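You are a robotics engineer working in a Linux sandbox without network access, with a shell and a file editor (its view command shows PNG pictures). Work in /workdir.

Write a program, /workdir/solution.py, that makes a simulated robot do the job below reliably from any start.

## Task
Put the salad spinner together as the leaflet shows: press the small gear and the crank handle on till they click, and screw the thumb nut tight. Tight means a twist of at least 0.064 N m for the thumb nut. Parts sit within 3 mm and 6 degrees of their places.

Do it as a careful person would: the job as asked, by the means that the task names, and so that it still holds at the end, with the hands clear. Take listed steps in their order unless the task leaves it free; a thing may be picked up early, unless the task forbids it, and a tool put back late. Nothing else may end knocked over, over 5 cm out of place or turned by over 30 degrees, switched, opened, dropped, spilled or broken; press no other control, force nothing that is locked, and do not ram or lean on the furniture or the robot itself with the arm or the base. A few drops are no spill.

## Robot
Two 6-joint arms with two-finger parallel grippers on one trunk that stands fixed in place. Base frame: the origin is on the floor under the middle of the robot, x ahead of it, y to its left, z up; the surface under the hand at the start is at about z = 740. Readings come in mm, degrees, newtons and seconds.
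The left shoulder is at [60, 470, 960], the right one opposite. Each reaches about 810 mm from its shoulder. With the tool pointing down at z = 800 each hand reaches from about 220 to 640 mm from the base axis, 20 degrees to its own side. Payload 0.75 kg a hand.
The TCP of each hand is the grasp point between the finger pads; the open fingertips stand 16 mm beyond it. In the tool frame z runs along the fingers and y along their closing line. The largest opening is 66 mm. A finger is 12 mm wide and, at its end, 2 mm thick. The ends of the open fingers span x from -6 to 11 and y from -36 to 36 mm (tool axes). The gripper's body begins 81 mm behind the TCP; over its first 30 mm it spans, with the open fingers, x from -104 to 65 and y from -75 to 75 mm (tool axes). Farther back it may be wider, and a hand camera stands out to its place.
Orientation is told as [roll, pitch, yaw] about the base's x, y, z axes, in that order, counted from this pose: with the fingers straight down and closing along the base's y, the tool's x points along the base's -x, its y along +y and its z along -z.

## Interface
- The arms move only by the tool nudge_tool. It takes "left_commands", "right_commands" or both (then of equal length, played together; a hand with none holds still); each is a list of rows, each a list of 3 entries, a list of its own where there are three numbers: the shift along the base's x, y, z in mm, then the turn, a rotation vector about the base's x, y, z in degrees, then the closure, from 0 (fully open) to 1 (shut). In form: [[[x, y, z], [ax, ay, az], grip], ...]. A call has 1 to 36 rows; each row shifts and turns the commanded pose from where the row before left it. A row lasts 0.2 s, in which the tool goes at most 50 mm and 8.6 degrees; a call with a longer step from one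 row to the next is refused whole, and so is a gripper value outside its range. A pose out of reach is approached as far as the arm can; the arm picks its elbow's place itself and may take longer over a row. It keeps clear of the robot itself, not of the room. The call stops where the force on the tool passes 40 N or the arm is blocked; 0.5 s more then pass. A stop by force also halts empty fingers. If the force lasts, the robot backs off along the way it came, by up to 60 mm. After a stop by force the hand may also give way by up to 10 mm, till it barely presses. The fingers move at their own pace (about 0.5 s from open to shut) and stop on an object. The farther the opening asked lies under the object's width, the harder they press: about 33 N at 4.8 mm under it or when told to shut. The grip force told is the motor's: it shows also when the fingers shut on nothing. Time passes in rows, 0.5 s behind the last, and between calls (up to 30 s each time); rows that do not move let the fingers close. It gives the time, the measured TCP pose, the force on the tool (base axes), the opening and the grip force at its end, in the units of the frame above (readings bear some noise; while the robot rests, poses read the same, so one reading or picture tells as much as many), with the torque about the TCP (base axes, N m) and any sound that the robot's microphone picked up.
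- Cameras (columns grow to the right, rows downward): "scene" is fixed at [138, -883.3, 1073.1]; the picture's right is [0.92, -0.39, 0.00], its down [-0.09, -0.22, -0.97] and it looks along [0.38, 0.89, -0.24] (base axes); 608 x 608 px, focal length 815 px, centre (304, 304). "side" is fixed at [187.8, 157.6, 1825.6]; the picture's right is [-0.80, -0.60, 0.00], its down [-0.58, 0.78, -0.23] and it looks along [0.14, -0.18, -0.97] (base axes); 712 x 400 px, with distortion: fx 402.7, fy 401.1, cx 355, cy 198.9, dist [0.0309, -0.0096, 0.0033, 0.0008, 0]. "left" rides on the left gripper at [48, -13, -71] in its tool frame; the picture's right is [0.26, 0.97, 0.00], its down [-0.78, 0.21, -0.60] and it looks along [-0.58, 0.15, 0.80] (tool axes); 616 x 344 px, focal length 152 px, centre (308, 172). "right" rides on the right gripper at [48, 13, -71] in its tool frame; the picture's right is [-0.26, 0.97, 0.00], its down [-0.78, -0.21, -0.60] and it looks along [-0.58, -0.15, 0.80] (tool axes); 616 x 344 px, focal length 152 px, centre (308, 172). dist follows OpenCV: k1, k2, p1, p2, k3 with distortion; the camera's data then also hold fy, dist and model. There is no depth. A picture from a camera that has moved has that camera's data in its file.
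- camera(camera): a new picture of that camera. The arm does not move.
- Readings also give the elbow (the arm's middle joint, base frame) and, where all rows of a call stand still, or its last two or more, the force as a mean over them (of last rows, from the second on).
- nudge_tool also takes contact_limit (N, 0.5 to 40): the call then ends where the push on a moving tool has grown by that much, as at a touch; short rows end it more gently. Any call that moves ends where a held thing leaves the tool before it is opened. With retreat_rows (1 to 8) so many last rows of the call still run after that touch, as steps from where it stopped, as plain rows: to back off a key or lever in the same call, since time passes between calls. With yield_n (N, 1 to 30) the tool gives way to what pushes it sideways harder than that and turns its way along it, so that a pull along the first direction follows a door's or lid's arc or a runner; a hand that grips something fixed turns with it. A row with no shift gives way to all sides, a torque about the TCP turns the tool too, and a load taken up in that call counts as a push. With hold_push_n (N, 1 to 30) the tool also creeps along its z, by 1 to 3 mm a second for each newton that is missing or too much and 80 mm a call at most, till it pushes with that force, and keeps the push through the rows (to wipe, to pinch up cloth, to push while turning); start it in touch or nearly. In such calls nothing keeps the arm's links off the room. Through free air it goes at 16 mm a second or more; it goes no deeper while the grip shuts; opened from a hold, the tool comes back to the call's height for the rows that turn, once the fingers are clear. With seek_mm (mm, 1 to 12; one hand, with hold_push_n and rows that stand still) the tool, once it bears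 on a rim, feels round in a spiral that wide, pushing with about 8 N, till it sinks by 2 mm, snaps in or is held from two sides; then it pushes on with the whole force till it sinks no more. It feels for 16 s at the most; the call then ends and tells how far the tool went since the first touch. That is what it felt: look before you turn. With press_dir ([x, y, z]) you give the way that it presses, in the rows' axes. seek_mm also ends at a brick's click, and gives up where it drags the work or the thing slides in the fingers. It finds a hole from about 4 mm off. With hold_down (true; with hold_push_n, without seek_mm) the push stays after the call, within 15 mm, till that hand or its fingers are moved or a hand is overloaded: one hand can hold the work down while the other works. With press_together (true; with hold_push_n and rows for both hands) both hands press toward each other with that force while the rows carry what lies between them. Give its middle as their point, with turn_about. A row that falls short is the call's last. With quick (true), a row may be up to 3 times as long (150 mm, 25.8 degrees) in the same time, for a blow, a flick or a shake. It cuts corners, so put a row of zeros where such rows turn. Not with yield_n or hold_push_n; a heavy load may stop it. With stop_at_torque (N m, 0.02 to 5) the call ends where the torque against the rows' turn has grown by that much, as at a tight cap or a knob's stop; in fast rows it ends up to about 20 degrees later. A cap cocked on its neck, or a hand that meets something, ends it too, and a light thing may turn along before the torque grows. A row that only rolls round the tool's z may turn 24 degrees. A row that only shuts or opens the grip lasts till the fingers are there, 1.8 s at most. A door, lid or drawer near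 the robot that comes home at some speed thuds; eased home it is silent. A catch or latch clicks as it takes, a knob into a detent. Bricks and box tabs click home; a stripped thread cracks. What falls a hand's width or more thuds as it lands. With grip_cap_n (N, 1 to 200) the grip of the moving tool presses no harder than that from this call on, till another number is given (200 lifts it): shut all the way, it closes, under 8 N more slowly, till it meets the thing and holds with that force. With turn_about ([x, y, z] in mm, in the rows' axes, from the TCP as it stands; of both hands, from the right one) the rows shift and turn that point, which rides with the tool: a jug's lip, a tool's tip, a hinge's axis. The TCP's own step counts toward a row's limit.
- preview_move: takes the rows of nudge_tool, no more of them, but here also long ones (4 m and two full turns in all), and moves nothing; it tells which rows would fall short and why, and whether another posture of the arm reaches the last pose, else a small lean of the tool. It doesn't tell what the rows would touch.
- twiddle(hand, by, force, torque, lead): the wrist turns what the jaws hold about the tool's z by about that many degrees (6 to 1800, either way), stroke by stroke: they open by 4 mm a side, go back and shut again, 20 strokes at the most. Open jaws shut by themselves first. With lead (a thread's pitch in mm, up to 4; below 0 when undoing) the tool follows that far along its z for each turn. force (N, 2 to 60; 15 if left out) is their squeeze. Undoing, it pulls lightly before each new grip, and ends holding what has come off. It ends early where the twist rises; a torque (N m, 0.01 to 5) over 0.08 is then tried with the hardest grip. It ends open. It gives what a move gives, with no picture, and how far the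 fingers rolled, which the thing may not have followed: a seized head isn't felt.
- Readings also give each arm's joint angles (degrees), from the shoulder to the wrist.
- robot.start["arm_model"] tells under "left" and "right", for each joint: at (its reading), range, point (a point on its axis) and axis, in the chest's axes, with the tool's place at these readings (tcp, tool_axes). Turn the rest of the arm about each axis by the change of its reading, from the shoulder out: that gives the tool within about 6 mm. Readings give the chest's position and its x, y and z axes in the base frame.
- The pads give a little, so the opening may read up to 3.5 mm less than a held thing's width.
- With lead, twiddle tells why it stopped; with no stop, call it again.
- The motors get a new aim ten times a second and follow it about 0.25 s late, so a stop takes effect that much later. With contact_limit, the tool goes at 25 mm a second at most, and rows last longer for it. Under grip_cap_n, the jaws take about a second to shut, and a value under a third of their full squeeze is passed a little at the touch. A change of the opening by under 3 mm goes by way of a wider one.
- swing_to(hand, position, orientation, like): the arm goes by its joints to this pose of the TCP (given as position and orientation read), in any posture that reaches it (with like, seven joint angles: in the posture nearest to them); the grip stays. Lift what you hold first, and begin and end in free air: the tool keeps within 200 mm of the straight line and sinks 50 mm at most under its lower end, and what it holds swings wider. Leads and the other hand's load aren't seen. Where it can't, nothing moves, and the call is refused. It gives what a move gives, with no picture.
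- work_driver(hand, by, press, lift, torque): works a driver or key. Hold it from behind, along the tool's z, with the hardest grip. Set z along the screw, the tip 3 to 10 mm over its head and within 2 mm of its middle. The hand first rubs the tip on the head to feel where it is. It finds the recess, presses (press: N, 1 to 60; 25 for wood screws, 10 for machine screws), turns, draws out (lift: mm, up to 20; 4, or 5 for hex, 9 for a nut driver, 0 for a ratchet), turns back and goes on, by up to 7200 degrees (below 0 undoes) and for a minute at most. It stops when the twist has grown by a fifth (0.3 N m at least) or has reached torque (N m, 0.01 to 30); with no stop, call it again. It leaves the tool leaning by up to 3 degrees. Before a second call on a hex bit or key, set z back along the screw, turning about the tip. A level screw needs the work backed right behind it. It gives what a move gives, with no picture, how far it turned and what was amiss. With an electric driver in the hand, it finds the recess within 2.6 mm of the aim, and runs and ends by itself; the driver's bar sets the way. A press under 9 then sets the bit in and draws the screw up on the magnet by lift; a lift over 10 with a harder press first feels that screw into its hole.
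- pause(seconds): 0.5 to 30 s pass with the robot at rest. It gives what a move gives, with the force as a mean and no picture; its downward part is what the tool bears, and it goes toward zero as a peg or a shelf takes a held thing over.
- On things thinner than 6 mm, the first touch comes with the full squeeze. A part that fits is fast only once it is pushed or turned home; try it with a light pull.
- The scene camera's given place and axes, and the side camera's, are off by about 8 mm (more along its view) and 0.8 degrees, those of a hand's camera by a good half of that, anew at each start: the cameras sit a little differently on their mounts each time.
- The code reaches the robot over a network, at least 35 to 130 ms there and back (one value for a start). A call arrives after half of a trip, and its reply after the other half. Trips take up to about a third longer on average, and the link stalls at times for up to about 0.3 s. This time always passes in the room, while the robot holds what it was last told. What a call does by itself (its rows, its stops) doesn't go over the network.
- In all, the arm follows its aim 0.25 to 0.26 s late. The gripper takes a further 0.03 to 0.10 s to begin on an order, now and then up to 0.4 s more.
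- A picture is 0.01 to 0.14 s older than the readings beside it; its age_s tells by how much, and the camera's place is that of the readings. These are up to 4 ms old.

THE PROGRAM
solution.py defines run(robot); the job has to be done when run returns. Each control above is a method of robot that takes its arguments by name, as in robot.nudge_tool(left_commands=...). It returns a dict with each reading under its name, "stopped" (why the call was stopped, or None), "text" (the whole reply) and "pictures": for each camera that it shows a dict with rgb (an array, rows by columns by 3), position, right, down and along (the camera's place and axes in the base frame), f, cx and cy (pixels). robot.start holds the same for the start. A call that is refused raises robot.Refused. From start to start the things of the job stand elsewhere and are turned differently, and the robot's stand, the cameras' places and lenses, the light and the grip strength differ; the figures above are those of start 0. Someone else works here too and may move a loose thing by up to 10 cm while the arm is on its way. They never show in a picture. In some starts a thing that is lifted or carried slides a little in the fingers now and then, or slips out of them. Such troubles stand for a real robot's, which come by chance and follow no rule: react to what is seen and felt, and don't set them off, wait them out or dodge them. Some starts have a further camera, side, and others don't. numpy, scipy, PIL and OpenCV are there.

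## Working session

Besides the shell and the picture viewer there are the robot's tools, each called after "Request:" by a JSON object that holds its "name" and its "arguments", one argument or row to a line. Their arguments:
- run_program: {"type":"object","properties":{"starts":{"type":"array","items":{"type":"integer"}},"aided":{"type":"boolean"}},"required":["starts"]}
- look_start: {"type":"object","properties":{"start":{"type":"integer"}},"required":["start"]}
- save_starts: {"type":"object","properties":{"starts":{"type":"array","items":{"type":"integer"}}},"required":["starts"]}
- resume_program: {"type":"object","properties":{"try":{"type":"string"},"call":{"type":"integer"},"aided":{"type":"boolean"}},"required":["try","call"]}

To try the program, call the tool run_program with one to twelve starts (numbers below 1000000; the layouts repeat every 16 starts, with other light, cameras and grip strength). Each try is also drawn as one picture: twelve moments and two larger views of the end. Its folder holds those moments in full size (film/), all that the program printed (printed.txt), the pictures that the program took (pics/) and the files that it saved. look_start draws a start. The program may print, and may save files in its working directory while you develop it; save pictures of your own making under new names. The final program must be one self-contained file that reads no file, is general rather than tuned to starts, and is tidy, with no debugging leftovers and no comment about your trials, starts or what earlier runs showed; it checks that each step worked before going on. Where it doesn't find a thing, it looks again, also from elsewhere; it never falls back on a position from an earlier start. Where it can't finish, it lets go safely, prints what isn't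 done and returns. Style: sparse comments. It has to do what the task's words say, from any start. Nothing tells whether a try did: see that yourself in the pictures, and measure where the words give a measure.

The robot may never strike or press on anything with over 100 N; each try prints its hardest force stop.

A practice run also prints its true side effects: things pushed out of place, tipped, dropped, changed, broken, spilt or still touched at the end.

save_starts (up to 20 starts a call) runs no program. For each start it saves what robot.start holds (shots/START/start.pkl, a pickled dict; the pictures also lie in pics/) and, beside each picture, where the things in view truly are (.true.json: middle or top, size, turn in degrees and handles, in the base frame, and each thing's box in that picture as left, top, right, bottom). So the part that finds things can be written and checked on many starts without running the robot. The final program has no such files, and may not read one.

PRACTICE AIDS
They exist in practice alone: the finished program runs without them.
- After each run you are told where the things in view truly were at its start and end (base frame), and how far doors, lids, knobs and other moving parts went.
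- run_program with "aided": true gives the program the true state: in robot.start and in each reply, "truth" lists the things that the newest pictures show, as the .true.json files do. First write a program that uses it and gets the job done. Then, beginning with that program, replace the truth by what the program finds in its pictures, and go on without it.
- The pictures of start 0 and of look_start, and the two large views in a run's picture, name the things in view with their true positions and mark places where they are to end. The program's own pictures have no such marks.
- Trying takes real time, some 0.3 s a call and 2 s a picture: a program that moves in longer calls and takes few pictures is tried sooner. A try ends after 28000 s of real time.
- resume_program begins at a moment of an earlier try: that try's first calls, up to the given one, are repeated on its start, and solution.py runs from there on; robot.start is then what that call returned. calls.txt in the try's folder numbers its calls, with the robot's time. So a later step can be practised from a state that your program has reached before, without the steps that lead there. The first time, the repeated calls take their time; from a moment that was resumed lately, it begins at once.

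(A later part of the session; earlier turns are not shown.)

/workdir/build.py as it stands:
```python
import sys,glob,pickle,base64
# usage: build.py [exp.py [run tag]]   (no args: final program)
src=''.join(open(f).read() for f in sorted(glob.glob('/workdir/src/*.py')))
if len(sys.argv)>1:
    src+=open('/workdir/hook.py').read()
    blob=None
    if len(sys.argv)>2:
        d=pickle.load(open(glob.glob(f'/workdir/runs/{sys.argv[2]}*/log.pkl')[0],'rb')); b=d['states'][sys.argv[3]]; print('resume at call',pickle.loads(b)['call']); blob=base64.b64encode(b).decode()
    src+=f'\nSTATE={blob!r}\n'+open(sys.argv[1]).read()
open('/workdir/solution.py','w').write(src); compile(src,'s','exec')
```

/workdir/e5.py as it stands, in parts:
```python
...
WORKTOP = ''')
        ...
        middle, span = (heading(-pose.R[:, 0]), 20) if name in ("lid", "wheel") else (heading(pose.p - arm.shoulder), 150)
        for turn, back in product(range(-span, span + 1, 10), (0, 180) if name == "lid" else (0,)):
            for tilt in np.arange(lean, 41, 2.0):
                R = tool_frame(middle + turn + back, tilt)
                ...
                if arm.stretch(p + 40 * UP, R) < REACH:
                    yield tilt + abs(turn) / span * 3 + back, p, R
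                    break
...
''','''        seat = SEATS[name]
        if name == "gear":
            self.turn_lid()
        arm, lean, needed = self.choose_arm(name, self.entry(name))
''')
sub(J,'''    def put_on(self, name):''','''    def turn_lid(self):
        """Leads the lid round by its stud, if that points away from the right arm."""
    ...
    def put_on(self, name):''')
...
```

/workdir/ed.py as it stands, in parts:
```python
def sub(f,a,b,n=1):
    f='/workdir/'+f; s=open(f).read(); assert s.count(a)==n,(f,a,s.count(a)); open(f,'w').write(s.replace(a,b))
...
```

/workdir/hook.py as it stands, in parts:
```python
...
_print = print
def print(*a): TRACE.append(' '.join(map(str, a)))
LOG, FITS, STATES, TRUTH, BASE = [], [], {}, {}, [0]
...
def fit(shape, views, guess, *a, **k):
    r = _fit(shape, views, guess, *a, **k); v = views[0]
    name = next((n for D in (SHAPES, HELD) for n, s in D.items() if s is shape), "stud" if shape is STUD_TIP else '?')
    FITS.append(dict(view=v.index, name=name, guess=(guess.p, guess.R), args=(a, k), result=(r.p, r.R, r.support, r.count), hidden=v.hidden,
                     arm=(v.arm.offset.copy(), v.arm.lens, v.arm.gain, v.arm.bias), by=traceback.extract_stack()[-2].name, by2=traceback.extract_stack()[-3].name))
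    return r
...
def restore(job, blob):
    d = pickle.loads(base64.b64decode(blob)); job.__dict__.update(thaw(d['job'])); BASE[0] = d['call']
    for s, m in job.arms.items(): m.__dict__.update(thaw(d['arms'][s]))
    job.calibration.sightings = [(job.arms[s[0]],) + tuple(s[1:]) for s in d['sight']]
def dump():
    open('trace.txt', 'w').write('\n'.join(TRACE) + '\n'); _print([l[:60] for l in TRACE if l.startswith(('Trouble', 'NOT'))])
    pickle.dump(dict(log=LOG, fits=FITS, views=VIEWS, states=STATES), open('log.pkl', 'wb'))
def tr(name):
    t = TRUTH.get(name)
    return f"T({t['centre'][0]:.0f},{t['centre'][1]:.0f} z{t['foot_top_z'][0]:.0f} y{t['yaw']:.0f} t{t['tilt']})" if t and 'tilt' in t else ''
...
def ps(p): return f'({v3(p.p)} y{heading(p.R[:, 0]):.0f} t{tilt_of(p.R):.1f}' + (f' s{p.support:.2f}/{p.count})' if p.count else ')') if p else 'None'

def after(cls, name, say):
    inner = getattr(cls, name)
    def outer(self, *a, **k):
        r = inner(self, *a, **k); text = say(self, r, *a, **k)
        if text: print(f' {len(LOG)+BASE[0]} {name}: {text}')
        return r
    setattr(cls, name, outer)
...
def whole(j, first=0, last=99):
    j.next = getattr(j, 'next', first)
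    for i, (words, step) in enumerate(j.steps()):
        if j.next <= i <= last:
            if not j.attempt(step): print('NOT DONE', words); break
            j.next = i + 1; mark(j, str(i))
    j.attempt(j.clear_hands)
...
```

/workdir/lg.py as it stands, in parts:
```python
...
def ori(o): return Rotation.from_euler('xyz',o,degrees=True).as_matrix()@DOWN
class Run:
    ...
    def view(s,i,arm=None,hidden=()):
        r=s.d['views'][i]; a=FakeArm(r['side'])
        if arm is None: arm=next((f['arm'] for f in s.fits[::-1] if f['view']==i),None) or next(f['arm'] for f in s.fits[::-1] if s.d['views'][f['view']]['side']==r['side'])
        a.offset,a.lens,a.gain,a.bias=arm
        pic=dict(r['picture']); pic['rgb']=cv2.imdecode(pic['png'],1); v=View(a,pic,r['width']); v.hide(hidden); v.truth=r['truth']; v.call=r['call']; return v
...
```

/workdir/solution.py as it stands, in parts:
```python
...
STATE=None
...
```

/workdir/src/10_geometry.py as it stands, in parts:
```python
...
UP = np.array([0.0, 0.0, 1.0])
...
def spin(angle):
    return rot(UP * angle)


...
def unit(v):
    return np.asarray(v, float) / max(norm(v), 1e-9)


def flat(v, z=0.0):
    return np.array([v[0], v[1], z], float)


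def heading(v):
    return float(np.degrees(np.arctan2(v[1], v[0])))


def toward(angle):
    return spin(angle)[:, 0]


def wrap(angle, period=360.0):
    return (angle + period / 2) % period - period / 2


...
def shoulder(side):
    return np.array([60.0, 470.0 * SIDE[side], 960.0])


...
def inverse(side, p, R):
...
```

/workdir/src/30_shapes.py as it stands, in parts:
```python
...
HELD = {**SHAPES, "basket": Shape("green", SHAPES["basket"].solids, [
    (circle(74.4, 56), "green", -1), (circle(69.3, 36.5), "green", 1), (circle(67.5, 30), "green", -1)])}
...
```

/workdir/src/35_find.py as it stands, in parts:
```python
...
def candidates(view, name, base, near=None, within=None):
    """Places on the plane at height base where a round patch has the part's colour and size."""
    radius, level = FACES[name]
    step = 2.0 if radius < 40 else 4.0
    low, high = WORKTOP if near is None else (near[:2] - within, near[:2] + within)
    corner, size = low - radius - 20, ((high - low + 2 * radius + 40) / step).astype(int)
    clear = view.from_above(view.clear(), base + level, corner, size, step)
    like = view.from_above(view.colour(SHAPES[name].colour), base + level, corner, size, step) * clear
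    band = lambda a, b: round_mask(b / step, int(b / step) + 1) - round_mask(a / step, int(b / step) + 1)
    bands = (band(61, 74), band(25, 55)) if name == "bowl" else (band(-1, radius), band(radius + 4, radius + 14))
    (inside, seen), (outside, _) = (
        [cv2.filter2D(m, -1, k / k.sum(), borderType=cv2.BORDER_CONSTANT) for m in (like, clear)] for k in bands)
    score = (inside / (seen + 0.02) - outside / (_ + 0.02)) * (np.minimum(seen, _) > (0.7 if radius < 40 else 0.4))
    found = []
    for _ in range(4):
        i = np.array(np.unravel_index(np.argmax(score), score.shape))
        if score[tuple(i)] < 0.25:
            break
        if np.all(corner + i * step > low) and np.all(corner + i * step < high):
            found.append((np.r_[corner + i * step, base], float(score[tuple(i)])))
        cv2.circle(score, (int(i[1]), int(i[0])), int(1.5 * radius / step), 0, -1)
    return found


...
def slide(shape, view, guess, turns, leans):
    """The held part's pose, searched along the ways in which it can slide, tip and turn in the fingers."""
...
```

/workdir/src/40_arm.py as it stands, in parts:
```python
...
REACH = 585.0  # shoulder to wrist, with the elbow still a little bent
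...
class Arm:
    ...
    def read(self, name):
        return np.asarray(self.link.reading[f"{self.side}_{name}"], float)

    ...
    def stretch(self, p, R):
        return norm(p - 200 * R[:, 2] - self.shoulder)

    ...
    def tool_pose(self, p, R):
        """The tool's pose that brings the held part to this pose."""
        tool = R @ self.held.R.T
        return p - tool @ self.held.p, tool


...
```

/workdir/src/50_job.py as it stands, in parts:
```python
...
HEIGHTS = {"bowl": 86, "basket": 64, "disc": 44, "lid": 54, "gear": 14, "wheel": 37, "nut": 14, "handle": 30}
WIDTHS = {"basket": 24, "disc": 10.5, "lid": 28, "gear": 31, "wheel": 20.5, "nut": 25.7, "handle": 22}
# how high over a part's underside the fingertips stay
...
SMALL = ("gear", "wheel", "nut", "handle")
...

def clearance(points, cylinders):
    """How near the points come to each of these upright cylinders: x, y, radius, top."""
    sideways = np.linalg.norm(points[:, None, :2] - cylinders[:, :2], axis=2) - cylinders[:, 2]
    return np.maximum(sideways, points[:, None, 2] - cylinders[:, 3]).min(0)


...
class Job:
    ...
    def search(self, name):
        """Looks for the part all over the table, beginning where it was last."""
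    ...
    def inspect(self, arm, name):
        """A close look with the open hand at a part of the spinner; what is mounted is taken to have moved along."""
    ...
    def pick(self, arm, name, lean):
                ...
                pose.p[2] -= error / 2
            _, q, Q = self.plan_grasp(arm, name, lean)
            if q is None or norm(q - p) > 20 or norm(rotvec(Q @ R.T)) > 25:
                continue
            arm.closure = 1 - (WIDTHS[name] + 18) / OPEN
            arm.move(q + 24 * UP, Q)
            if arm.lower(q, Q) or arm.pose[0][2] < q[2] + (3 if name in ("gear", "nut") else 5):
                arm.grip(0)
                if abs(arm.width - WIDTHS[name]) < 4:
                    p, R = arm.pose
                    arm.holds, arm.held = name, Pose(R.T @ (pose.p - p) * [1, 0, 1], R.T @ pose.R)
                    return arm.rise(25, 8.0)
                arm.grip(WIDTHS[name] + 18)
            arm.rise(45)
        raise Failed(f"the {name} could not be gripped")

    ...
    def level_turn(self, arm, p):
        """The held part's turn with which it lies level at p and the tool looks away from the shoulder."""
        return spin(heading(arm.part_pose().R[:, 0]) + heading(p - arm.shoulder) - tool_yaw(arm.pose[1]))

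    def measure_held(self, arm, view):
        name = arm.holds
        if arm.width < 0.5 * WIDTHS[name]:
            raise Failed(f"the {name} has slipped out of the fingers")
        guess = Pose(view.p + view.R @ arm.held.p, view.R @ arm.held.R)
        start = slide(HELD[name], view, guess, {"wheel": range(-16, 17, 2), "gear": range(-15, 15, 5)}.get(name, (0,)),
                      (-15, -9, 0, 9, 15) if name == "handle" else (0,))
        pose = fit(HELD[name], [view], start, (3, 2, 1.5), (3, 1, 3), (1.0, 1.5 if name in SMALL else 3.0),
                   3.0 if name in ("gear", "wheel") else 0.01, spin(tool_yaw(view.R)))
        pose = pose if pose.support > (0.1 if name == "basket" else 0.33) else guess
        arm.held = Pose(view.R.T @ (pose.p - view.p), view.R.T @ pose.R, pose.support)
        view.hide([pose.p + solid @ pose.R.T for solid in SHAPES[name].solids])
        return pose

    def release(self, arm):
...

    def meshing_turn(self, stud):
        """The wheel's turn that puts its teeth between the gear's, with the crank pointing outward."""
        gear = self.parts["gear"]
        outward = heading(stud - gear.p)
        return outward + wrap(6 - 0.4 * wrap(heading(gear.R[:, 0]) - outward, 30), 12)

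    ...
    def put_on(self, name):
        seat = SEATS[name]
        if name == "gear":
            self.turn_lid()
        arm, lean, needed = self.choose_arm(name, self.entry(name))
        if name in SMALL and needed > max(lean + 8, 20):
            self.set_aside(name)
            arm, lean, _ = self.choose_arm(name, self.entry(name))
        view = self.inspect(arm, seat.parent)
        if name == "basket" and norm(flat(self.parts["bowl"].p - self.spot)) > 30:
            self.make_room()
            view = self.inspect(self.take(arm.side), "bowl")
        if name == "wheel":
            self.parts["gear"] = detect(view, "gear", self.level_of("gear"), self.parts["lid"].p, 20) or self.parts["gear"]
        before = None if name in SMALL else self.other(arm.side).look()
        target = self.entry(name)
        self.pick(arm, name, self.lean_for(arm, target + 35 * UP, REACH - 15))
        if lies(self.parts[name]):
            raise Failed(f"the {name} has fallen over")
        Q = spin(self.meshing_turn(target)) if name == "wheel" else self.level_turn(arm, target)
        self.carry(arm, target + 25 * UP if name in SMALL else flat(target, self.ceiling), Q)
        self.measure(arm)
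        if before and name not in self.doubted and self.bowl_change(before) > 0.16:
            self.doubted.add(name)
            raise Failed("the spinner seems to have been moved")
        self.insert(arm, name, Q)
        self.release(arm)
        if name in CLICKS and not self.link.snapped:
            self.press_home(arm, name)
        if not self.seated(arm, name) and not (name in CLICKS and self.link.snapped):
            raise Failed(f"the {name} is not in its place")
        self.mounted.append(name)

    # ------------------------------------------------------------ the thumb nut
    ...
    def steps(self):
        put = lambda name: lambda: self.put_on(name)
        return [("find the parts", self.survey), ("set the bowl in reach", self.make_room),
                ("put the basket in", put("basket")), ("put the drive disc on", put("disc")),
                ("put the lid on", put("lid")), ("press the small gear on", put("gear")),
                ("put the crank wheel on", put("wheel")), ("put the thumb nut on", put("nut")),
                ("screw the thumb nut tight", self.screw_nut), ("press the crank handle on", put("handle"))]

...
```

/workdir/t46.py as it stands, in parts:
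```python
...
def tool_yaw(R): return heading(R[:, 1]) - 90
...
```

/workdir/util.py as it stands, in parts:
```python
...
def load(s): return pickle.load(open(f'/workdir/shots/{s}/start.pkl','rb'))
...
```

```bash
cd /workdir && cat ed.py && python3 - <<'EOF'
from ed import *
s=open(J).read()
a=s.index('    def turn_lid(self):'); b=s.index('    def put_on(self, name):')
s=s[:a]+s[b:]
open(J,'w').write(s)
sub(J,'''        if name == "gear":
            self.turn_lid()
''','')
sub(J,'''        view = self.inspect(arm, seat.parent)
''','''        view = self.inspect(arm, name if name in self.mounted else seat.parent)
''')
sub(J,'''        Q = spin(self.meshing_turn(target)) if name == "wheel" else self.level_turn(arm, target)
''','''        Q = {"wheel": self.meshing_turn, "lid": self.lid_turn}.get(name, self.level_turn)(arm, target)
''')
sub(J,'''        self.mounted.append(name)
''','''        self.mounted += [name] * (name not in self.mounted)

    def turn_lid(self):
        """Puts the lid on anew if its stud points away from the right arm."""
        if abs(stud_error(self.parts["lid"].p, self.parts["lid"].R)) > 50:
            self.put_on("lid")
''')
sub(J,'''    def meshing_turn(self, stud):''','''    def lid_turn(self, arm, p):
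        """The lid's turn, within that arm's reach, with which its stud points at the right shoulder."""
        easy = self.level_turn(arm, p)
        error = stud_error(p, easy)
        for angle in np.linspace(error - np.clip(error, -25, 25), 0, 12):
            tool = arm.tool_pose(p + 35 * UP, spin(angle) @ easy)
            if arm.stretch(*tool) < REACH - 5 and abs(arm.inverse(*tool)[5]) < 160:
                break
        return spin(angle) @ easy

    def meshing_turn(self, arm, stud):''')
sub(J,'''        return outward + wrap(6 - 0.4 * wrap(heading(gear.R[:, 0]) - outward, 30), 12)''','''        return spin(outward + wrap(6 - 0.4 * wrap(heading(gear.R[:, 0]) - outward, 30), 12))''')
sub(J,'''def clearance(points, cylinders):''','''def stud_error(p, R):
    """How far the stud of a lid in that pose points past the right shoulder."""
    return wrap(heading(shoulder("right") - p) - heading(R[:, 0]))


def clearance(points, cylinders):''')
sub(J,'''        for turn, back in product(range(-span, span + 1, 10), (0, 180) if name == "lid" else (0,)):
            for tilt''','''        ways = {0: 0.0}
        if name == "lid":
            ways = {back: abs(stud_error(self.spot, spin(heading(arm.shoulder - self.spot) + back))) for back in (0, 180)}
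        for turn, back in product(range(-span, span + 1, 10), ways):
            for tilt''')
sub(J,"yield tilt + abs(turn) / span * 3 + back, p, R","yield tilt + abs(turn) / span * 3 + ways[back], p, R")
sub(J,'''("put the lid on", put("lid")), ("press the small gear on", put("gear")),
                ("put the crank wheel on", put("wheel")), ("put the thumb nut on", put("nut")),
                ("screw the thumb nut tight", self.screw_nut), ("press the crank handle on", put("handle"))]''','''("put the lid on", put("lid")), ("turn the lid's stud into reach", self.turn_lid),
                ("press the small gear on", put("gear")), ("put the crank wheel on", put("wheel")),
                ("put the thumb nut on", put("nut")), ("screw the thumb nut tight", self.screw_nut),
                ("press the crank handle on", put("handle"))]''')
sub(J,'''        start = slide(HELD[name], view, guess, {"wheel": range(-16, 17, 2), "gear": range(-15, 15, 5)}.get(name, (0,)),
                      (-15, -9, 0, 9, 15) if name == "handle" else (0,))
        pose = fit(HELD[name], [view], start, (3, 2, 1.5), (3, 1, 3), (1.0, 1.5 if name in SMALL else 3.0),
                   3.0 if name in ("gear", "wheel") else 0.01, spin(tool_yaw(view.R)))
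''','''        start = slide(HELD[name], view, guess, {"wheel": range(-16, 17, 2), "gear": range(-15, 15, 5)}.get(name, (0,)),
                      (-15, -9, 0, 9, 15) if name == "handle" else (0,))
        refine = lambda pose: fit(HELD[name], [view], pose, (3, 2, 1.5), (3, 1, 3), (1.0, 1.5 if name in SMALL else 3.0),
                                  3.0 if name in ("gear", "wheel") else 0.01, spin(tool_yaw(view.R)))
        pose = refine(start)
        if name == "handle":  # white before the white lid: it takes good evidence that it has slid
            unmoved = refine(guess)
            pose = pose if pose.support > 1.2 * unmoved.support else unmoved
''')
sub(J,'"lid": 28, "gear": 31, "wheel": 20.5, "nut": 25.7','"lid": 29, "gear": 31, "wheel": 20.5, "nut": 25.7')
sub(J,'if abs(arm.width - WIDTHS[name]) < 4:','if abs(arm.width - WIDTHS[name]) < 2.5:')
sub(F,'''    low, high = WORKTOP if near is None else (near[:2] - within, near[:2] + within)
''','''    low, high = WORKTOP if near is None else (near[:2] - within, near[:2] + within)
''')
sub(F,'''        if np.all(corner + i * step > low) and np.all(corner + i * step < high):''','''        if np.all(corner + i * step > np.maximum(low, WORKTOP[0] - 50)) and np.all(corner + i * step < np.minimum(high, WORKTOP[1])):''')
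EOF
sed -i "s/f\['by'\]/f['by']/" hook.py; cat > x13.py <<'EOF'
def run(robot):
    for t in robot.start.get('truth', []): TRUTH[t['name'].split()[-1]] = t
    j=Job(robot)
    if STATE: restore(j,STATE)
    try: go(j)
    except Exception: print(traceback.format_exc()); _print('CRASH')
    dump()
_grasps = Job.grasps
def grasps(j, arm, name, lean):
    return [g for g in _grasps(j, arm, name, lean) if name != 'lid' or 'lid' in j.mounted or g[0] >= 60]
Job.grasps = grasps
after(Job, 'turn_lid', lambda j, r: f'{ps(j.parts["lid"])} {tr("lid")}')
def go(j): whole(j)
EOF
python3 build.py x13.py && python3 t39.py
```

```text
def sub(f,a,b,n=1):
    f='/workdir/'+f; s=open(f).read(); assert s.count(a)==n,(f,a,s.count(a)); open(f,'w').write(s.replace(a,b))
J='src/50_job.py'; A='src/40_arm.py'; F='src/35_find.py'; S='src/30_shapes.py'; V='src/20_vision.py'
 0 d486 s562   2   2   2   2   2   2   2   2   2   2   2   2   2   2   2   2   2   2   2   2   2   2   2   2 
 1 d513 s562   2   2   2   2   2   2   2   2   2   2   2   2   2   2   2   2   2   2   2   2   2   2   2   2 
 2 d582 s588   9   9   9   9   9   9   9   9   9   9   9!  9!  9!  9!  9!  9!  9!  9!  9!  9   9   9   9   9 
 3 d582 s616  18  18  18  18  18  18  18  18  18  18  18! 18! 18! 18! 18! 18! 18! 18! 18! 18  18  18  18  18 
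 4 d517 s550   0   0   0   0   0   0   0   0   0   0   0   0   0   0   0   0   0   0   0   0   0   0   0   0 
 5 d535 s579   7   7   7   7   7   7   7   7   7   7   7   7   7   7   7   7   7   7   7   7   7   7   7   7 
 6 d617 s621  19  19  19  19  19  19  19  21  31! 19! 19! 19! 19! 19! 19! 19! 19! 19! 19! 21! 31  19  19  19 
 7 d618 s662  31  31  31  31  31  31  31  31  31  31! 31! 31! 31! 31! 31! 31! 31! 31! 31! 31! 31! 31  31  31 
 8 d531 s594  11  11  11  11  11  11  11  11  11  11  11  11  11  11  11  11  11  11  11  11  11  11  11  11 
 9 d503 s562   2   2   2   2   2   2   2   2   2   2   2   2   2   2   2   2   2   2   2   2   2   2   2   2 
10 d556 s594  11  11  11  11  11  11  11  11  11  11  11  11  11  11! 11! 11! 11  11  11  11  11  11  11  11 
11 d471 s533   0   0   0   0   0   0   0   0   0   0   0   0   0   0   0   0   0   0   0   0   0   0   0   0 
12 d546 s562   2   2   2   2   2   2   2   2   2   2   2   2   2   2   2   2   2   2   2   2   2   2   2   2 
13 d570 s626  20  20  20  20  20  20  20  20  20  20  20  20! 20! 20! 20! 20! 20! 20! 20! 20  20  20  20  20 
14 d596 s589  10  10  10  10  10  10  10  10  20  10! 10! 10! 10! 10! 10! 10! 10! 10! 10! 32  10  10  10  10 
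15 d501 s562   2   2   2   2   2   2   2   2   2   2   2   2   2   2   2   2   2   2   2   2   2   2   2   2 
```

Request:
{"name": "run_program", "arguments": {
  "starts": [45,50,51,54],
  "aided": true
}}

```text
start 45: the program ran to its end; ended at 225 s after 165 calls; force stops 0; side effects: none; picture: runs/037_start45/film.png
truly, at the start (base frame, mm): spinner bowl middle [514.0, 110.0, 783.0], turned 91.0 degrees; spinner basket middle [355.0, 461.0, 776.0], turned -89.0 degrees; drive disc middle [510.0, 360.0, 766.0], turned -89.0 degrees; spinner lid middle [502.0, -110.0, 771.0], turned -90.0 degrees; crank wheel middle [367.0, -273.0, 762.0], turned -96.0 degrees; small gear middle [300.0, -42.0, 751.0], turned -7.0 degrees; thumb nut middle [538.0, -237.0, 751.0], turned 136.0 degrees; crank handle middle [286.0, -175.0, 759.0], turned -105.0 degrees; black parts tray middle [440.0, -155.0, 746.0], turned -90.0 degrees; grey parts tray middle [431.0, 413.0, 746.0], turned -89.0 degrees
truly, at the end (base frame, mm): spinner bowl middle [350.0, 79.0, 783.0], turned 90.0 degrees; spinner basket middle [350.0, 78.0, 781.0], turned -140.0 degrees; drive disc middle [350.0, 78.0, 829.0], turned -129.0 degrees; spinner lid middle [502.0, -110.0, 771.0], turned -90.0 degrees; crank wheel middle [367.0, -273.0, 762.0], turned -96.0 degrees; small gear middle [303.0, -365.0, 747.0], turned -5.0 degrees; thumb nut middle [538.0, -237.0, 751.0], turned 136.0 degrees; crank handle middle [286.0, -175.0, 759.0], turned -105.0 degrees; grey parts tray middle [431.0, 413.0, 746.0], turned -89.0 degrees; black parts tray middle [440.0, -155.0, 746.0], turned -90.0 degrees; green napkin middle [447.0, -486.0, 758.0]
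["Trouble: the lid is out of the right arm's reach.", 'Trouble: the lid is out of reach.', 'Trouble: the lid is out of reach.', 'Trouble: the lid is out of reach.', 'Trouble: the lid is out of reach.', 'Trouble: the lid is out of reach.', 'NOT DONE put the lid on']

start 50: the program ran to its end; ended at 237 s after 184 calls; force stops 0; side effects: none; picture: runs/037_start50/film.png
truly, at the start (base frame, mm): spinner bowl middle [555.0, 84.0, 783.0], turned -99.0 degrees; spinner basket middle [423.0, 420.0, 776.0], turned -88.0 degrees; drive disc middle [580.0, 321.0, 766.0], turned -88.0 degrees; spinner lid middle [552.0, -160.0, 771.0], turned -90.0 degrees; crank wheel middle [388.0, -316.0, 762.0], turned -17.0 degrees; small gear middle [365.0, 28.0, 747.0], turned -134.0 degrees; thumb nut middle [291.0, -65.0, 747.0], turned 2.0 degrees; crank handle middle [290.0, -222.0, 755.0], turned -103.0 degrees; black parts tray middle [490.0, -205.0, 746.0], turned -90.0 degrees; grey parts tray middle [500.0, 373.0, 746.0], turned -88.0 degrees; green napkin middle [497.0, -536.0, 758.0]
truly, at the end (base frame, mm): spinner bowl middle [348.0, 34.0, 783.0], turned -100.0 degrees; spinner basket middle [348.0, 34.0, 781.0], turned -136.0 degrees; drive disc middle [348.0, 33.0, 829.0], turned -128.0 degrees; spinner lid middle [552.0, -160.0, 771.0], turned -90.0 degrees; crank wheel middle [388.0, -316.0, 762.0], turned -17.0 degrees; small gear middle [373.0, -161.0, 751.0], turned -148.0 degrees; thumb nut middle [313.0, -415.0, 747.0], turned -25.0 degrees; crank handle middle [290.0, -222.0, 755.0], turned -103.0 degrees; grey parts tray middle [500.0, 373.0, 746.0], turned -88.0 degrees; black parts tray middle [490.0, -205.0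, 746.0], turned -90.0 degrees; green napkin middle [497.0, -536.0, 758.0]
['Trouble: the lid is out of reach.', 'Trouble: the lid is out of reach.', 'Trouble: the lid is out of reach.', 'Trouble: the lid is out of reach.', 'Trouble: the lid is out of reach.', 'Trouble: the lid is out of reach.', 'NOT DONE put the lid on']

start 51: the program ran to its end; ended at 204 s after 158 calls; force stops 0; side effects: none; picture: runs/037_start51/film.png
truly, at the start (base frame, mm): spinner bowl middle [445.0, 73.0, 783.0], turned -105.0 degrees; spinner basket middle [426.0, 444.0, 776.0], turned -98.0 degrees; drive disc middle [562.0, 318.0, 766.0], turned -98.0 degrees; spinner lid middle [552.0, -160.0, 771.0], turned -90.0 degrees; crank wheel middle [377.0, -290.0, 762.0], turned 84.0 degrees; small gear middle [423.0, -117.0, 751.0], turned 126.0 degrees; thumb nut middle [516.0, -333.0, 751.0], turned -117.0 degrees; crank handle middle [560.0, -287.0, 759.0], turned 79.0 degrees; black parts tray middle [490.0, -205.0, 746.0], turned -90.0 degrees
truly, at the end (base frame, mm): spinner bowl middle [412.0, 35.0, 783.0], turned -106.0 degrees; spinner basket middle [412.0, 36.0, 781.0], turned -146.0 degrees; drive disc middle [412.0, 36.0, 829.0], turned -132.0 degrees; spinner lid middle [552.0, -160.0, 771.0], turned -90.0 degrees; crank wheel middle [377.0, -289.0, 762.0], turned 84.0 degrees; small gear middle [377.0, -170.0, 751.0], turned 176.0 degrees; thumb nut middle [516.0, -333.0, 751.0], turned -117.0 degrees; crank handle middle [560.0, -287.0, 759.0], turned 79.0 degrees; grey parts tray middle [493.0, 384.0, 746.0], turned -98.0 degrees; black parts tray middle [490.0, -205.0, 746.0], turned -90.0 degrees; green napkin middle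 [497.0, -536.0, 758.0]
['Trouble: the lid is out of reach.', 'Trouble: the lid is out of reach.', 'Trouble: the lid is out of reach.', 'Trouble: the lid is out of reach.', 'Trouble: the lid is out of reach.', 'Trouble: the lid is out of reach.', 'NOT DONE put the lid on']

start 54: the program ran to its end; ended at 229 s after 178 calls; force stops 0; side effects: none; picture: runs/037_start54/film.png
truly, at the start (base frame, mm): spinner bowl middle [438.0, 41.0, 783.0], turned -95.0 degrees; spinner basket middle [481.0, 384.0, 776.0], turned -93.0 degrees; drive disc middle [628.0, 270.0, 766.0], turned -93.0 degrees; spinner lid middle [612.0, -194.0, 772.0], turned -179.0 degrees; crank wheel middle [548.0, -439.0, 759.0], turned 70.0 degrees; small gear middle [413.0, -134.0, 751.0], turned 110.0 degrees; thumb nut middle [470.0, -276.0, 751.0], turned 93.0 degrees; crank handle middle [489.0, -140.0, 759.0], turned 122.0 degrees; black parts tray middle [544.0, -255.0, 746.0], turned -90.0 degrees; grey parts tray middle [553.0, 330.0, 746.0], turned -93.0 degrees
truly, at the end (base frame, mm): spinner bowl middle [434.0, 13.0, 783.0], turned -96.0 degrees; spinner basket middle [434.0, 12.0, 781.0], turned -132.0 degrees; drive disc middle [435.0, 12.0, 829.0], turned -124.0 degrees; spinner lid middle [615.0, -187.0, 772.0], turned 180.0 degrees; crank wheel middle [548.0, -439.0, 759.0], turned 70.0 degrees; small gear middle [429.0, -363.0, 751.0], turned 123.0 degrees; thumb nut middle [471.0, -265.0, 751.0], turned 91.0 degrees; crank handle middle [493.0, -130.0, 759.0], turned 120.0 degrees; grey parts tray middle [553.0, 330.0, 746.0], turned -93.0 degrees; black parts tray middle [546.0, -246.0, 746.0], turned -91.0 degrees; green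 napkin middle [547.0, -586.0, 758.0]
['Trouble: the lid is out of reach.', 'Trouble: the lid is out of reach.', 'Trouble: the lid is out of reach.', 'Trouble: the lid is out of reach.', 'Trouble: the lid is out of reach.', 'Trouble: the lid is out of reach.', 'NOT DONE put the lid on']
```

```bash
cd /workdir && head -30 runs/037_start54/trace.txt | cut -c1-220; python3 -c "
from lg import *
r=Run('037_start54')
last=None
for i,(n,k,x) in enumerate(r.log):
    for t in x.get('truth',[]):
        if 'black' in t['name']:
            s=(tuple(t['centre']),t.get('yaw'))
            if s!=last: print(i+1,s); last=s
"; grep -c "_grasps" solution.py
```

```text
 22 survey: bowl(2.6,-2.8,0.4) basket(6.0,-3.4,0.4) disc(4.8,-4.0,-0.2) lid(3.0,-9.1,0.1) wheel(-0.1,-7.5,1.9) gear(2.5,-4.2,-2.2) nut(3.3,-8.7,-2.4) handle(3.5,-8.2,-1.1) front 367 
    l[0.8,0.1,-0.1,-1.1,-1.5,-2.2] lens -1.9,3.3,1.1 -0.4,-0.2,0.6 r[-1.4,-0.1,0.3,1.6,-0.4,-0.4] lens -0.3,1.8,1.2 0.4,-0.0,-0.2
== 0 at call 22 clock 40.8 pics 10 cpu 27 wall 100
 26 inspect: bowl (441.4,39.2,741.0 y0 t0.6 s1.00/241) T(438,41 z740 y-95 t0)
 26 choose_spot: 436.0,12.0,740.0
 37 lower: BLOCKED 1.9,2.6,7.9
 44 lower: BLOCKED 1.8,2.5,8.0
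 54 pick: gear (420.1,-136.5,741.8 y20 t0.0 s0.78/72) r lean0 q6 41 str493 w30.5 held 3.9,0.0,18.0 T(414,-133 z767 y107 t1)
 54 free_place: 428.0,-368.0,744.0
 64 push: 0.0 (429.1,-367.9,745.1 y33 t0.3) T(429,-363 z746 y123 t1) F3
 70 inspect: bowl (441.4,39.1,740.7 y0 t0.8 s1.00/242) T(438,41 z740 y-95 t0)
 84 lower: BLOCKED 2.2,-0.1,2.7
 88 inspect: bowl (437.0,10.9,740.6 y0 t0.8 s1.00/245) T(434,13 z740 y-96 t0)
== 1 at call 88 clock 137.4 pics 19 cpu 31 wall 192
 90 inspect: bowl (436.7,11.2,740.8 y0 t0.5 s1.00/249) T(434,13 z740 y-96 t0)
 100 pick: basket (486.2,382.0,744.9 y0 t0.7 s0.88/112) l lean8 q6 -1 str410 w23.8 held 3.9,-0.0,29.8 T(481,385 z769 y-93 t0)
 103 measure: gap 97.0 off -0.8,0.9 held 4.0,0.3,31.4 s0.32 w23.8 (435.8,12.3,846.6 y-39 t0.2) T(434,14 z847 y-132 t1) F-2
 104 bowl_change: 0.000
 109 measure: gap 25.0 off -0.4,0.3 held 4.0,0.2,31.4 s0.29 w23.8 (436.2,11.7,774.9 y-39 t0.0) T(433,13 z776 y-132 t1) F1
 113 dip: (435.1,11.3,763.8 y-39 t0.4) T(432,13 z764 y-132 t1) F2
 118 push: 0.0 (437.0,11.4,747.5 y-39 t0.2) T(434,12 z748 y-132 t1) F1
 119 measure: gap -2.5 off 0.5,-0.1 held 3.9,0.3,31.4 s0.29 w23.8 (437.1,11.3,747.6 y-39 t0.3) T(434,12 z748 y-132 t1) F1
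 122 push: 4 (437.3,11.6,747.4 y-39 t0.0) T(434,13 z749 y-132 t0) F-0
 127 seated: True (437.2,11.0,749.0 y0 t0.4 s0.95/200) rel 0.5,-0.3,-0.8 T(434,13 z749 y-132 t0)
== 2 at call 127 clock 177.2 pics 27 cpu 34 wall 240
 129 inspect: basket (436.8,11.2,748.9 y0 t0.4 s0.96/207) T(434,13 z749 y-132 t0)
 138 pick: disc (632.1,267.2,743.3 y0 t0.4 s1.00/155) l lean9 q6 -2 str576 w10.9 held 3.5,-0.0,28.2 T(630,271 z771 y-93 t0)
 141 measure: gap 48.1 off -4.1,-0.3 held 3.7,-0.1,28.3 s0.73 w10.9 (432.5,11.3,855.0 y-31 t0.4) T(431,13 z856 y-125 t0) F-2
 142 bowl_change: 0.000
 146 measure: gap 13.7 off -1.0,-0.1 held 3.7,0.0,28.2 s0.85 w10.9 (435.7,11.5,821.2 y-31 t0.1) T(434,13 z822 y-124 t0) F2
1 ((544.0, -255.0, 746.0), -90.0)
36 ((545.0, -254.0, 746.0), -90.0)
38 ((545.0, -255.0, 746.0), -90.0)
43 ((545.0, -254.0, 746.0), -90.0)
44 ((546.0, -253.0, 746.0), -90.0)
50 ((546.0, -253.0, 746.0), -91.0)
51 ((546.0, -251.0, 746.0), -91.0)
53 ((545.0, -246.0, 746.0), -92.0)
54 ((544.0, -246.0, 746.0), -92.0)
63 ((545.0, -246.0, 746.0), -91.0)
65 ((546.0, -246.0, 746.0), -91.0)
2
```

Request:
{"name": "run_program", "arguments": {
  "starts": [60,57,64],
  "aided": true
}}

```text
start 60: the program ran to its end; ended at 540 s after 412 calls; force stops 0; side effects: none; picture: runs/038_start60/film.png
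truly, at the start (base frame, mm): spinner bowl middle [576.0, -24.0, 783.0], turned 75.0 degrees; spinner basket middle [411.0, 311.0, 776.0], turned -84.0 degrees; drive disc middle [575.0, 223.0, 766.0], turned -84.0 degrees; spinner lid middle [572.0, -279.0, 772.0], turned 64.0 degrees; crank wheel middle [395.0, -375.0, 762.0], turned -90.0 degrees; small gear middle [349.0, 4.0, 747.0], turned -31.0 degrees; thumb nut middle [298.0, -390.0, 747.0], turned 70.0 degrees; crank handle middle [297.0, -229.0, 755.0], turned -166.0 degrees; black parts tray middle [490.0, -305.0, 746.0], turned -90.0 degrees; grey parts tray middle [491.0, 269.0, 746.0], turned -84.0 degrees
truly, at the end (base frame, mm): spinner bowl middle [372.0, 2.0, 783.0], turned 83.0 degrees; spinner basket middle [371.0, 2.0, 781.0], turned -108.0 degrees; drive disc middle [372.0, 2.0, 829.0], turned -105.0 degrees; spinner lid middle [373.0, 3.0, 847.0], turned -125.0 degrees; crank wheel middle [338.0, -45.0, 859.0], turned -135.0 degrees; small gear middle [372.0, 2.0, 848.0], turned -23.0 degrees; thumb nut middle [344.0, -39.0, 870.0], turned 87.0 degrees; crank handle middle [310.0, -73.0, 878.0], turned -154.0 degrees; black parts tray middle [490.0, -305.0, 746.0], turned -90.0 degrees; grey parts tray middle [491.0, 269.0, 746.0], turned -84.0 degrees; green napkin middle [497.0, -636.0, 758.0]
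[]

start 57: the program ran to its end; ended at 571 s after 437 calls; force stops 0; side effects: none; picture: runs/038_start57/film.png
truly, at the start (base frame, mm): spinner bowl middle [465.0, 35.0, 783.0], turned -90.0 degrees; spinner basket middle [377.0, 353.0, 776.0], turned -93.0 degrees; drive disc middle [525.0, 240.0, 766.0], turned -93.0 degrees; spinner lid middle [516.0, -257.0, 771.0], turned 138.0 degrees; crank wheel middle [313.0, -335.0, 762.0], turned 134.0 degrees; small gear middle [505.0, -88.0, 747.0], turned -100.0 degrees; thumb nut middle [286.0, 12.0, 747.0], turned 60.0 degrees; crank handle middle [286.0, -138.0, 759.0], turned 164.0 degrees; black parts tray middle [440.0, -255.0, 746.0], turned -90.0 degrees; grey parts tray middle [450.0, 299.0, 746.0], turned -93.0 degrees
truly, at the end (base frame, mm): spinner bowl middle [353.0, 45.0, 783.0], turned -90.0 degrees; spinner basket middle [353.0, 45.0, 781.0], turned -128.0 degrees; drive disc middle [353.0, 46.0, 829.0], turned -124.0 degrees; spinner lid middle [354.0, 47.0, 847.0], turned -93.0 degrees; crank wheel middle [350.0, -13.0, 859.0], turned -98.0 degrees; small gear middle [353.0, 46.0, 848.0], turned -125.0 degrees; thumb nut middle [351.0, -4.0, 870.0], turned 49.0 degrees; crank handle middle [345.0, -51.0, 878.0], turned -126.0 degrees; black parts tray middle [442.0, -256.0, 746.0], turned -90.0 degrees; grey parts tray middle [450.0, 299.0, 746.0], turned -93.0 degrees; green napkin middle [447.0, -586.0, 758.0]
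[]

start 64: the program ran to its end; ended at 1003 s after 760 calls; force stops 0; side effects: none; picture: runs/038_start64/film.png
truly, at the start (base frame, mm): spinner bowl middle [516.0, -26.0, 783.0], turned 6.0 degrees; spinner basket middle [367.0, 336.0, 776.0], turned -89.0 degrees; drive disc middle [521.0, 232.0, 766.0], turned -89.0 degrees; spinner lid middle [497.0, -257.0, 771.0], turned -91.0 degrees; crank wheel middle [304.0, -365.0, 762.0], turned 93.0 degrees; small gear middle [381.0, 18.0, 747.0], turned -8.0 degrees; thumb nut middle [266.0, 21.0, 747.0], turned -18.0 degrees; crank handle middle [389.0, -103.0, 755.0], turned -173.0 degrees; black parts tray middle [434.0, -301.0, 746.0], turned -91.0 degrees; grey parts tray middle [443.0, 286.0, 746.0], turned -89.0 degrees
truly, at the end (base frame, mm): spinner bowl middle [372.0, 1.0, 783.0], turned 10.0 degrees; spinner basket middle [373.0, 1.0, 781.0], turned -119.0 degrees; drive disc middle [373.0, 1.0, 829.0], turned -117.0 degrees; spinner lid middle [373.0, 1.0, 847.0], turned -133.0 degrees; crank wheel middle [332.0, -42.0, 859.0], turned -136.0 degrees; small gear middle [373.0, 1.0, 848.0], turned 45.0 degrees; thumb nut middle [339.0, -36.0, 870.0], turned -37.0 degrees; crank handle middle [40.0, 200.0, 57.0], turned 44.0 degrees; black parts tray middle [432.0, -300.0, 746.0], turned -91.0 degrees; grey parts tray middle [443.0, 286.0, 746.0], turned -89.0 degrees; green napkin middle [447.0, -636.0, 758.0]
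['Trouble: the handle is not in its place.', 'Trouble: the handle is nowhere to be seen.', 'Trouble: the handle is nowhere to be seen.', 'Trouble: the handle is nowhere to be seen.', 'Trouble: the handle is nowhere to be seen.', 'Trouble: the handle is nowhere to be seen.', 'NOT DONE press the crank handle on']
```

```bash
cd /workdir && awk '/^== 9/{f=1} f' runs/038_start64/trace.txt | cut -c1-260 | head -50; grep -h "turn_lid\|pick: lid" runs/038*/trace.txt | cut -c1-200
```

```text
== 9 at call 435 clock 550.6 pics 74 cpu 58 wall 760
 437 inspect: wheel (336.1,-33.1,838.8 y-138 t0.1 s0.73/152) T(333,-45 z841 y-139 t0)
 446 pick: handle (564.8,-408.6,745.3 y-0 t0.1 s1.00/47) r lean0 q6 1 str512 w22.0 held 1.2,0.0,26.2 T(568,-413 z771 y145 t0)
 449 measure: gap 40.5 off -1.4,-1.6 held 1.7,0.3,25.9 s0.97 w22.0 (299.2,-66.2,901.2 y52 t0.2) T(304,-69 z899 y-162 t0) F-2 on (336.4,-32.7,838.8 y-138 t0.1 s0.87/46)
 453 measure: gap 21.8 off 0.3,-1.1 held 1.9,0.4,25.4 s0.94 w22.0 (300.4,-65.6,882.9 y52 t0.1) T(305,-68 z880 y-162 t1) F2 on (336.2,-32.8,839.2 y-138 t0.3 s0.85/34)
 455 dip: (299.5,-65.0,877.9 y53 t0.4) T(304,-68 z876 y-162 t0) F8
 457 push: 0.0 (300.3,-63.8,877.6 y53 t0.2) T(305,-67 z875 y-162 t3) F4
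 458 measure: gap 17.7 off -0.3,-0.3 held 3.3,0.6,23.9 s0.94 w22.0 (299.4,-64.9,879.1 y53 t0.5) T(305,-67 z875 y-162 t3) F4 on (336.2,-33.1,839.9 y-139 t0.5 s0.73/32)
 462 measure: gap 20.6 off -1.3,-0.1 held 3.5,0.7,23.7 s0.97 w22.0 (298.0,-65.0,883.0 y52 t0.5) T(303,-68 z877 y-163 t3) F1 on (335.8,-33.2,839.6 y-139 t0.6 s0.74/32)
 464 dip: (298.9,-64.1,879.2 y52 t0.5) T(304,-66 z875 y-163 t3) F9
 472 push: 0.0 (299.9,-64.0,854.1 y52 t0.3) T(303,-70 z850 y165 t74) F4
 473 measure: gap -4.8 off -0.4,-1.5 held 6.0,0.4,21.8 s0.54 w22.4 (298.9,-66.4,856.0 y52 t0.7) T(303,-70 z850 y165 t74) F4 on (335.8,-33.2,839.6 y-139 t0.6 s0.74/32)
 474 push: 16 (299.1,-66.5,856.1 y53 t0.7) T(303,-70 z850 y165 t74) F4
   [476] heard: thud
   [477] heard: thud
 479 seated: False (299.1,-66.5,856.1 y53 t0.7) rel -0.4,-1.6,-5.0 T(40,200 z39 y44 t83)
 481 seated: False (299.1,-66.5,856.1 y53 t0.7) rel -0.4,-1.6,-5.0 T(40,200 z39 y44 t83)
Trouble: the handle is not in its place.
 483 inspect: wheel (335.2,-29.5,838.7 y-136 t0.2 s0.74/151) T(332,-42 z841 y-136 t0)
 515 search: handle (606.1,-643.2,742.0 y-0 t0.0 s0.58/11) T(40,200 z39 y44 t83)
 523 search: handle (606.8,-643.7,742.0 y-0 t0.0 s0.53/10) T(40,200 z39 y44 t83)
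 529 search: handle (600.6,-645.2,741.7 y-0 t0.0 s0.52/17) T(40,200 z39 y44 t83)
 542 search: handle (416.1,-62.8,829.0 y0 t0.0 s0.53/10) T(40,200 z39 y44 t83)
Trouble: the handle is nowhere to be seen.
 582 inspect: wheel (335.3,-29.6,839.1 y-136 t0.1 s0.70/154) T(332,-42 z841 y-136 t0)
 613 search: handle (604.0,-639.4,742.0 y0 t0.0 s0.59/10) T(40,200 z39 y44 t83)
 621 search: handle (606.8,-645.5,742.0 y-0 t0.0 s0.53/10) T(40,200 z39 y44 t83)
 629 search: handle (608.3,-647.4,742.0 y-0 t0.0 s0.53/10) T(40,200 z39 y44 t83)
Trouble: the handle is nowhere to be seen.
 662 inspect: wheel (335.3,-29.7,839.3 y-136 t0.2 s0.71/151) T(332,-42 z841 y-136 t0)
Trouble: the handle is nowhere to be seen.
 695 inspect: wheel (334.9,-29.7,839.0 y-136 t0.3 s0.71/160) T(332,-42 z841 y-136 t0)
Trouble: the handle is nowhere to be seen.
 729 inspect: wheel (335.1,-29.8,838.8 y-136 t0.1 s0.72/159) T(332,-42 z841 y-136 t0)
Trouble: the handle is nowhere to be seen.
NOT DONE press the crank handle on
 164 pick: lid (513.4,-263.4,743.1 y135 t0.9 s0.88/155) r lean10 q6 -115 str513 w29.1 held 6.5,0.0,26.3 T(517,-256 z766 y138 t0)
 203 pick: lid (353.3,43.4,819.6 y58 t0.5 s0.89/185) l lean0 q6 -109 str530 w29.2 held 2.1,0.0,25.4 T(355,44 z845 y64 t0)
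 232 turn_lid: (350.9,43.9,819.6 y-88 t0.4 s0.93/235) T(350,46 z820 y-89 t0)
 154 pick: lid (572.9,-277.8,743.4 y68 t1.2 s0.91/200) r lean2 q6 -49 str546 w29.1 held 3.6,0.0,26.2 T(571,-279 z767 y64 t0)
 192 pick: lid (362.1,1.9,815.5 y49 t0.6 s0.89/187) r lean2 q6 -153 str575 w28.8 held 3.0,-0.0,26.3 T(361,1 z843 y48 t0)
 217 turn_lid: (362.7,3.1,815.6 y-109 t0.2 s0.92/235) T(362,1 z820 y-104 t0)
 203 pick: lid (494.2,-251.5,743.0 y-89 t0.1 s0.99/205) r lean3 q6 119 str492 w29.3 held 4.2,0.0,25.9 T(495,-256 z766 y-91 t0)
 240 pick: lid (368.6,3.0,818.3 y-0 t0.8 s0.92/186) r lean3 q6 -123 str582 w28.9 held 2.6,-0.0,26.3 T(376,1 z845 y-1 t0)
 266 turn_lid: (368.5,1.6,818.3 y-125 t0.5 s0.93/234) T(373,-3 z820 y-124 t0)
```

```bash
cd /workdir && cat > t47.py <<'EOF'
from lg import *
import re
for d in sorted(glob.glob('runs/03[0-468]*')):
    f=d+'/trace.txt' if glob.glob(d+'/trace.txt') else d+'/printed.txt'
    L=open(f).read().splitlines()
    r=pickle.load(open(d+'/log.pkl','rb'))
    on=False; out=[]
    for i,l in enumerate(L):
        if ' pick: ' in l: on=' pick: handle' in l
        if on and ' dip: ' in l:
            c=int(l.split()[0]); 
            if c>len(r['log']): continue
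            T={}
            for n,k,x in r['log'][:c]:
                for t in x.get('truth',[]): T[t['name'].split()[-1]]=t
            x=r['log'][c-1][2]; side='right'
            R=ori(x['right_orientation']); 
            nut=np.array(T['nut']['centre'][:2]); w=T['wheel']
            ax=(nut+np.array(w['centre'][:2])-9.9*toward(w['yaw'])[:2])/2
            pin=ax+48*toward(w['yaw'])[:2]; e=np.r_[np.array(T['handle']['centre'][:2])-pin,0]
            ex=unit(flat(R[:,0])); ey=unit(flat(R[:,1]))
            m=[k for k in L[:i] if ' measure: ' in k][-1]
            wz=float(re.search(r' on \([^,]*,[^,]*,([0-9.]*)',m).group(1))-w['foot_top_z'][0]
            hz=float(re.search(r'\([^,]*,[^,]*,([0-9.]*)',l).group(1))-T['handle']['foot_top_z'][0]
            nxt=L[i+1] if 'push' in L[i+1] else L[i+2]
            pz=re.search(r'T\(.* z(\d+) .* t(\d+)\)',nxt)
            print(f"{d[5:]:14s} err x{e@ex:5.1f} y{e@ey:5.1f} | hz{hz:4.1f} wz{wz:4.1f} rel{hz-wz:4.1f} | dip z{T['handle']['foot_top_z'][0]-w['foot_top_z'][0]-37:3.0f} t{T['handle']['tilt']} F{x['right_ft_force'][2]:5.1f} (before {r['log'][c-2][2].get('right_ft_force',r['log'][c-3][2].get('right_ft_force'))[2]:4.1f}) -> {pz.groups() if pz else nxt[:40]}")
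EOF
python3 t47.py
```

```text
030_start27    err x  0.6 y  0.3 | hz 2.7 wz 1.6 rel 1.1 | dip z -6 t2 F  1.1 (before  2.7) -> ('861', '1')
031_start17    err x -0.6 y  0.7 | hz 3.5 wz 1.4 rel 2.1 | dip z -2 t1 F  4.3 (before  2.3) -> ('861', '2')
031_start19    err x  0.8 y  0.1 | hz 3.4 wz 2.2 rel 1.2 | dip z -3 t3 F  3.5 (before -2.2) -> ('861', '2')
031_start22    err x  1.1 y  0.5 | hz 3.6 wz 1.8 rel 1.8 | dip z -4 t1 F  2.2 (before  2.5) -> ('861', '2')
031_start28    err x -0.4 y -0.0 | hz-0.6 wz-0.9 rel 0.3 | dip z -1 t0 F  5.4 (before  2.8) -> ('861', '1')
032_start16    err x  0.4 y  0.3 | hz 3.2 wz-0.5 rel 3.7 | dip z -7 t1 F  2.1 (before -0.5) -> ('861', '2')
032_start25    err x  1.1 y  0.6 | hz-5.3 wz-0.4 rel-4.9 | dip z  3 t6 F  2.7 (before  1.4) -> ('875', '6')
032_start29    err x -0.7 y  0.4 | hz 5.6 wz 1.7 rel 3.9 | dip z -3 t3 F  7.3 (before  1.4) -> ('861', '2')
033_start20    err x  0.7 y  0.1 | hz 5.6 wz 2.8 rel 2.8 | dip z -5 t3 F  0.9 (before  0.0) -> ('861', '1')
033_start21    err x  0.9 y  0.3 | hz 2.3 wz-1.6 rel 3.9 | dip z -4 t1 F  3.4 (before  1.2) -> ('861', '1')
033_start24    err x  1.7 y -0.2 | hz-0.3 wz-1.0 rel 0.7 | dip z -3 t3 F  0.8 (before  1.7) -> ('860', '3')
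033_start26    err x -0.2 y -0.4 | hz 3.2 wz 0.0 rel 3.2 | dip z -2 t0 F  7.3 (before  1.4) -> ('861', '1')
033_start30    err x  0.7 y  0.8 | hz 4.7 wz 2.0 rel 2.7 | dip z -4 t1 F  2.1 (before  2.8) -> ('862', '1')
033_start31    err x  2.5 y -0.8 | hz-0.4 wz 0.9 rel-1.3 | dip z -1 t2 F  3.2 (before  2.9) -> ('861', '2')
033_start34    err x  0.3 y -1.6 | hz-0.6 wz-0.3 rel-0.3 | dip z -1 t3 F  2.0 (before  0.3) -> ('861', '2')
034_start33    err x -0.1 y  1.4 | hz 3.3 wz 2.4 rel 0.9 | dip z -1 t0 F  7.4 (before  1.9) -> ('861', '4')
034_start35    err x  0.1 y  0.2 | hz 1.5 wz 0.7 rel 0.8 | dip z -2 t1 F  3.6 (before  2.7) -> ('861', '1')
034_start36    err x -0.8 y  0.5 | hz 3.9 wz 1.5 rel 2.4 | dip z -1 t1 F  8.0 (before  3.4) -> ('861', '4')
034_start37    err x  0.9 y  1.0 | hz 2.6 wz 0.4 rel 2.2 | dip z -9 t1 F -0.3 (before -0.2) -> ('862', '1')
034_start39    err x -0.9 y  0.3 | hz 6.2 wz 1.7 rel 4.5 | dip z -8 t6 F  0.3 (before  2.5) -> ('861', '4')
034_start40    err x  0.6 y  0.0 | hz 1.5 wz-1.1 rel 2.6 | dip z -2 t4 F  7.5 (before  2.2) -> ('861', '1')
034_start41    err x -3.1 y  0.1 | hz 4.8 wz 0.2 rel 4.6 | dip z -2 t5 F  8.3 (before  4.6) -> ('863', '12')
034_start42    err x  0.6 y  0.9 | hz 2.7 wz 0.0 rel 2.7 | dip z -6 t1 F  2.1 (before  2.3) -> ('861', '1')
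034_start43    err x -0.7 y -0.3 | hz 4.3 wz 3.3 rel 1.0 | dip z -2 t3 F  6.9 (before  1.3) -> ('861', '1')
034_start56    err x  1.2 y -1.0 | hz-0.3 wz 0.0 rel-0.3 | dip z -1 t0 F  1.4 (before -1.7) -> ('861', '2')
034_start58    err x -1.1 y -0.5 | hz 2.3 wz-0.4 rel 2.7 | dip z -1 t0 F 10.6 (before  1.8) -> ('861', '4')
036_start44    err x  0.3 y  0.6 | hz 2.6 wz-1.9 rel 4.5 | dip z -6 t3 F  0.8 (before  1.7) -> ('861', '1')
036_start48    err x -8.1 y  0.7 | hz11.3 wz 4.3 rel 7.0 | dip z -7 t20 F  8.6 (before  1.3) -> ('851', '75')
036_start48    err x -6.5 y  1.1 | hz 8.8 wz 3.3 rel 5.5 | dip z -7 t81 F  5.0 (before  1.3) -> ('856', '129')
038_start57    err x  0.5 y -0.1 | hz 2.3 wz 0.3 rel 2.0 | dip z -5 t1 F  1.7 (before -0.1) -> ('862', '1')
038_start60    err x -1.0 y  1.2 | hz 0.6 wz-0.9 rel 1.5 | dip z -2 t1 F  9.8 (before  3.2) -> ('861', '1')
038_start64    err x -2.9 y  0.6 | hz 1.9 wz 1.2 rel 0.7 | dip z  1 t0 F  7.9 (before  2.2) -> ('875', '3')
038_start64    err x -4.3 y  2.0 | hz 4.2 wz 1.6 rel 2.6 | dip z  0 t3 F  9.1 (before  1.6) -> ('850', '74')
```

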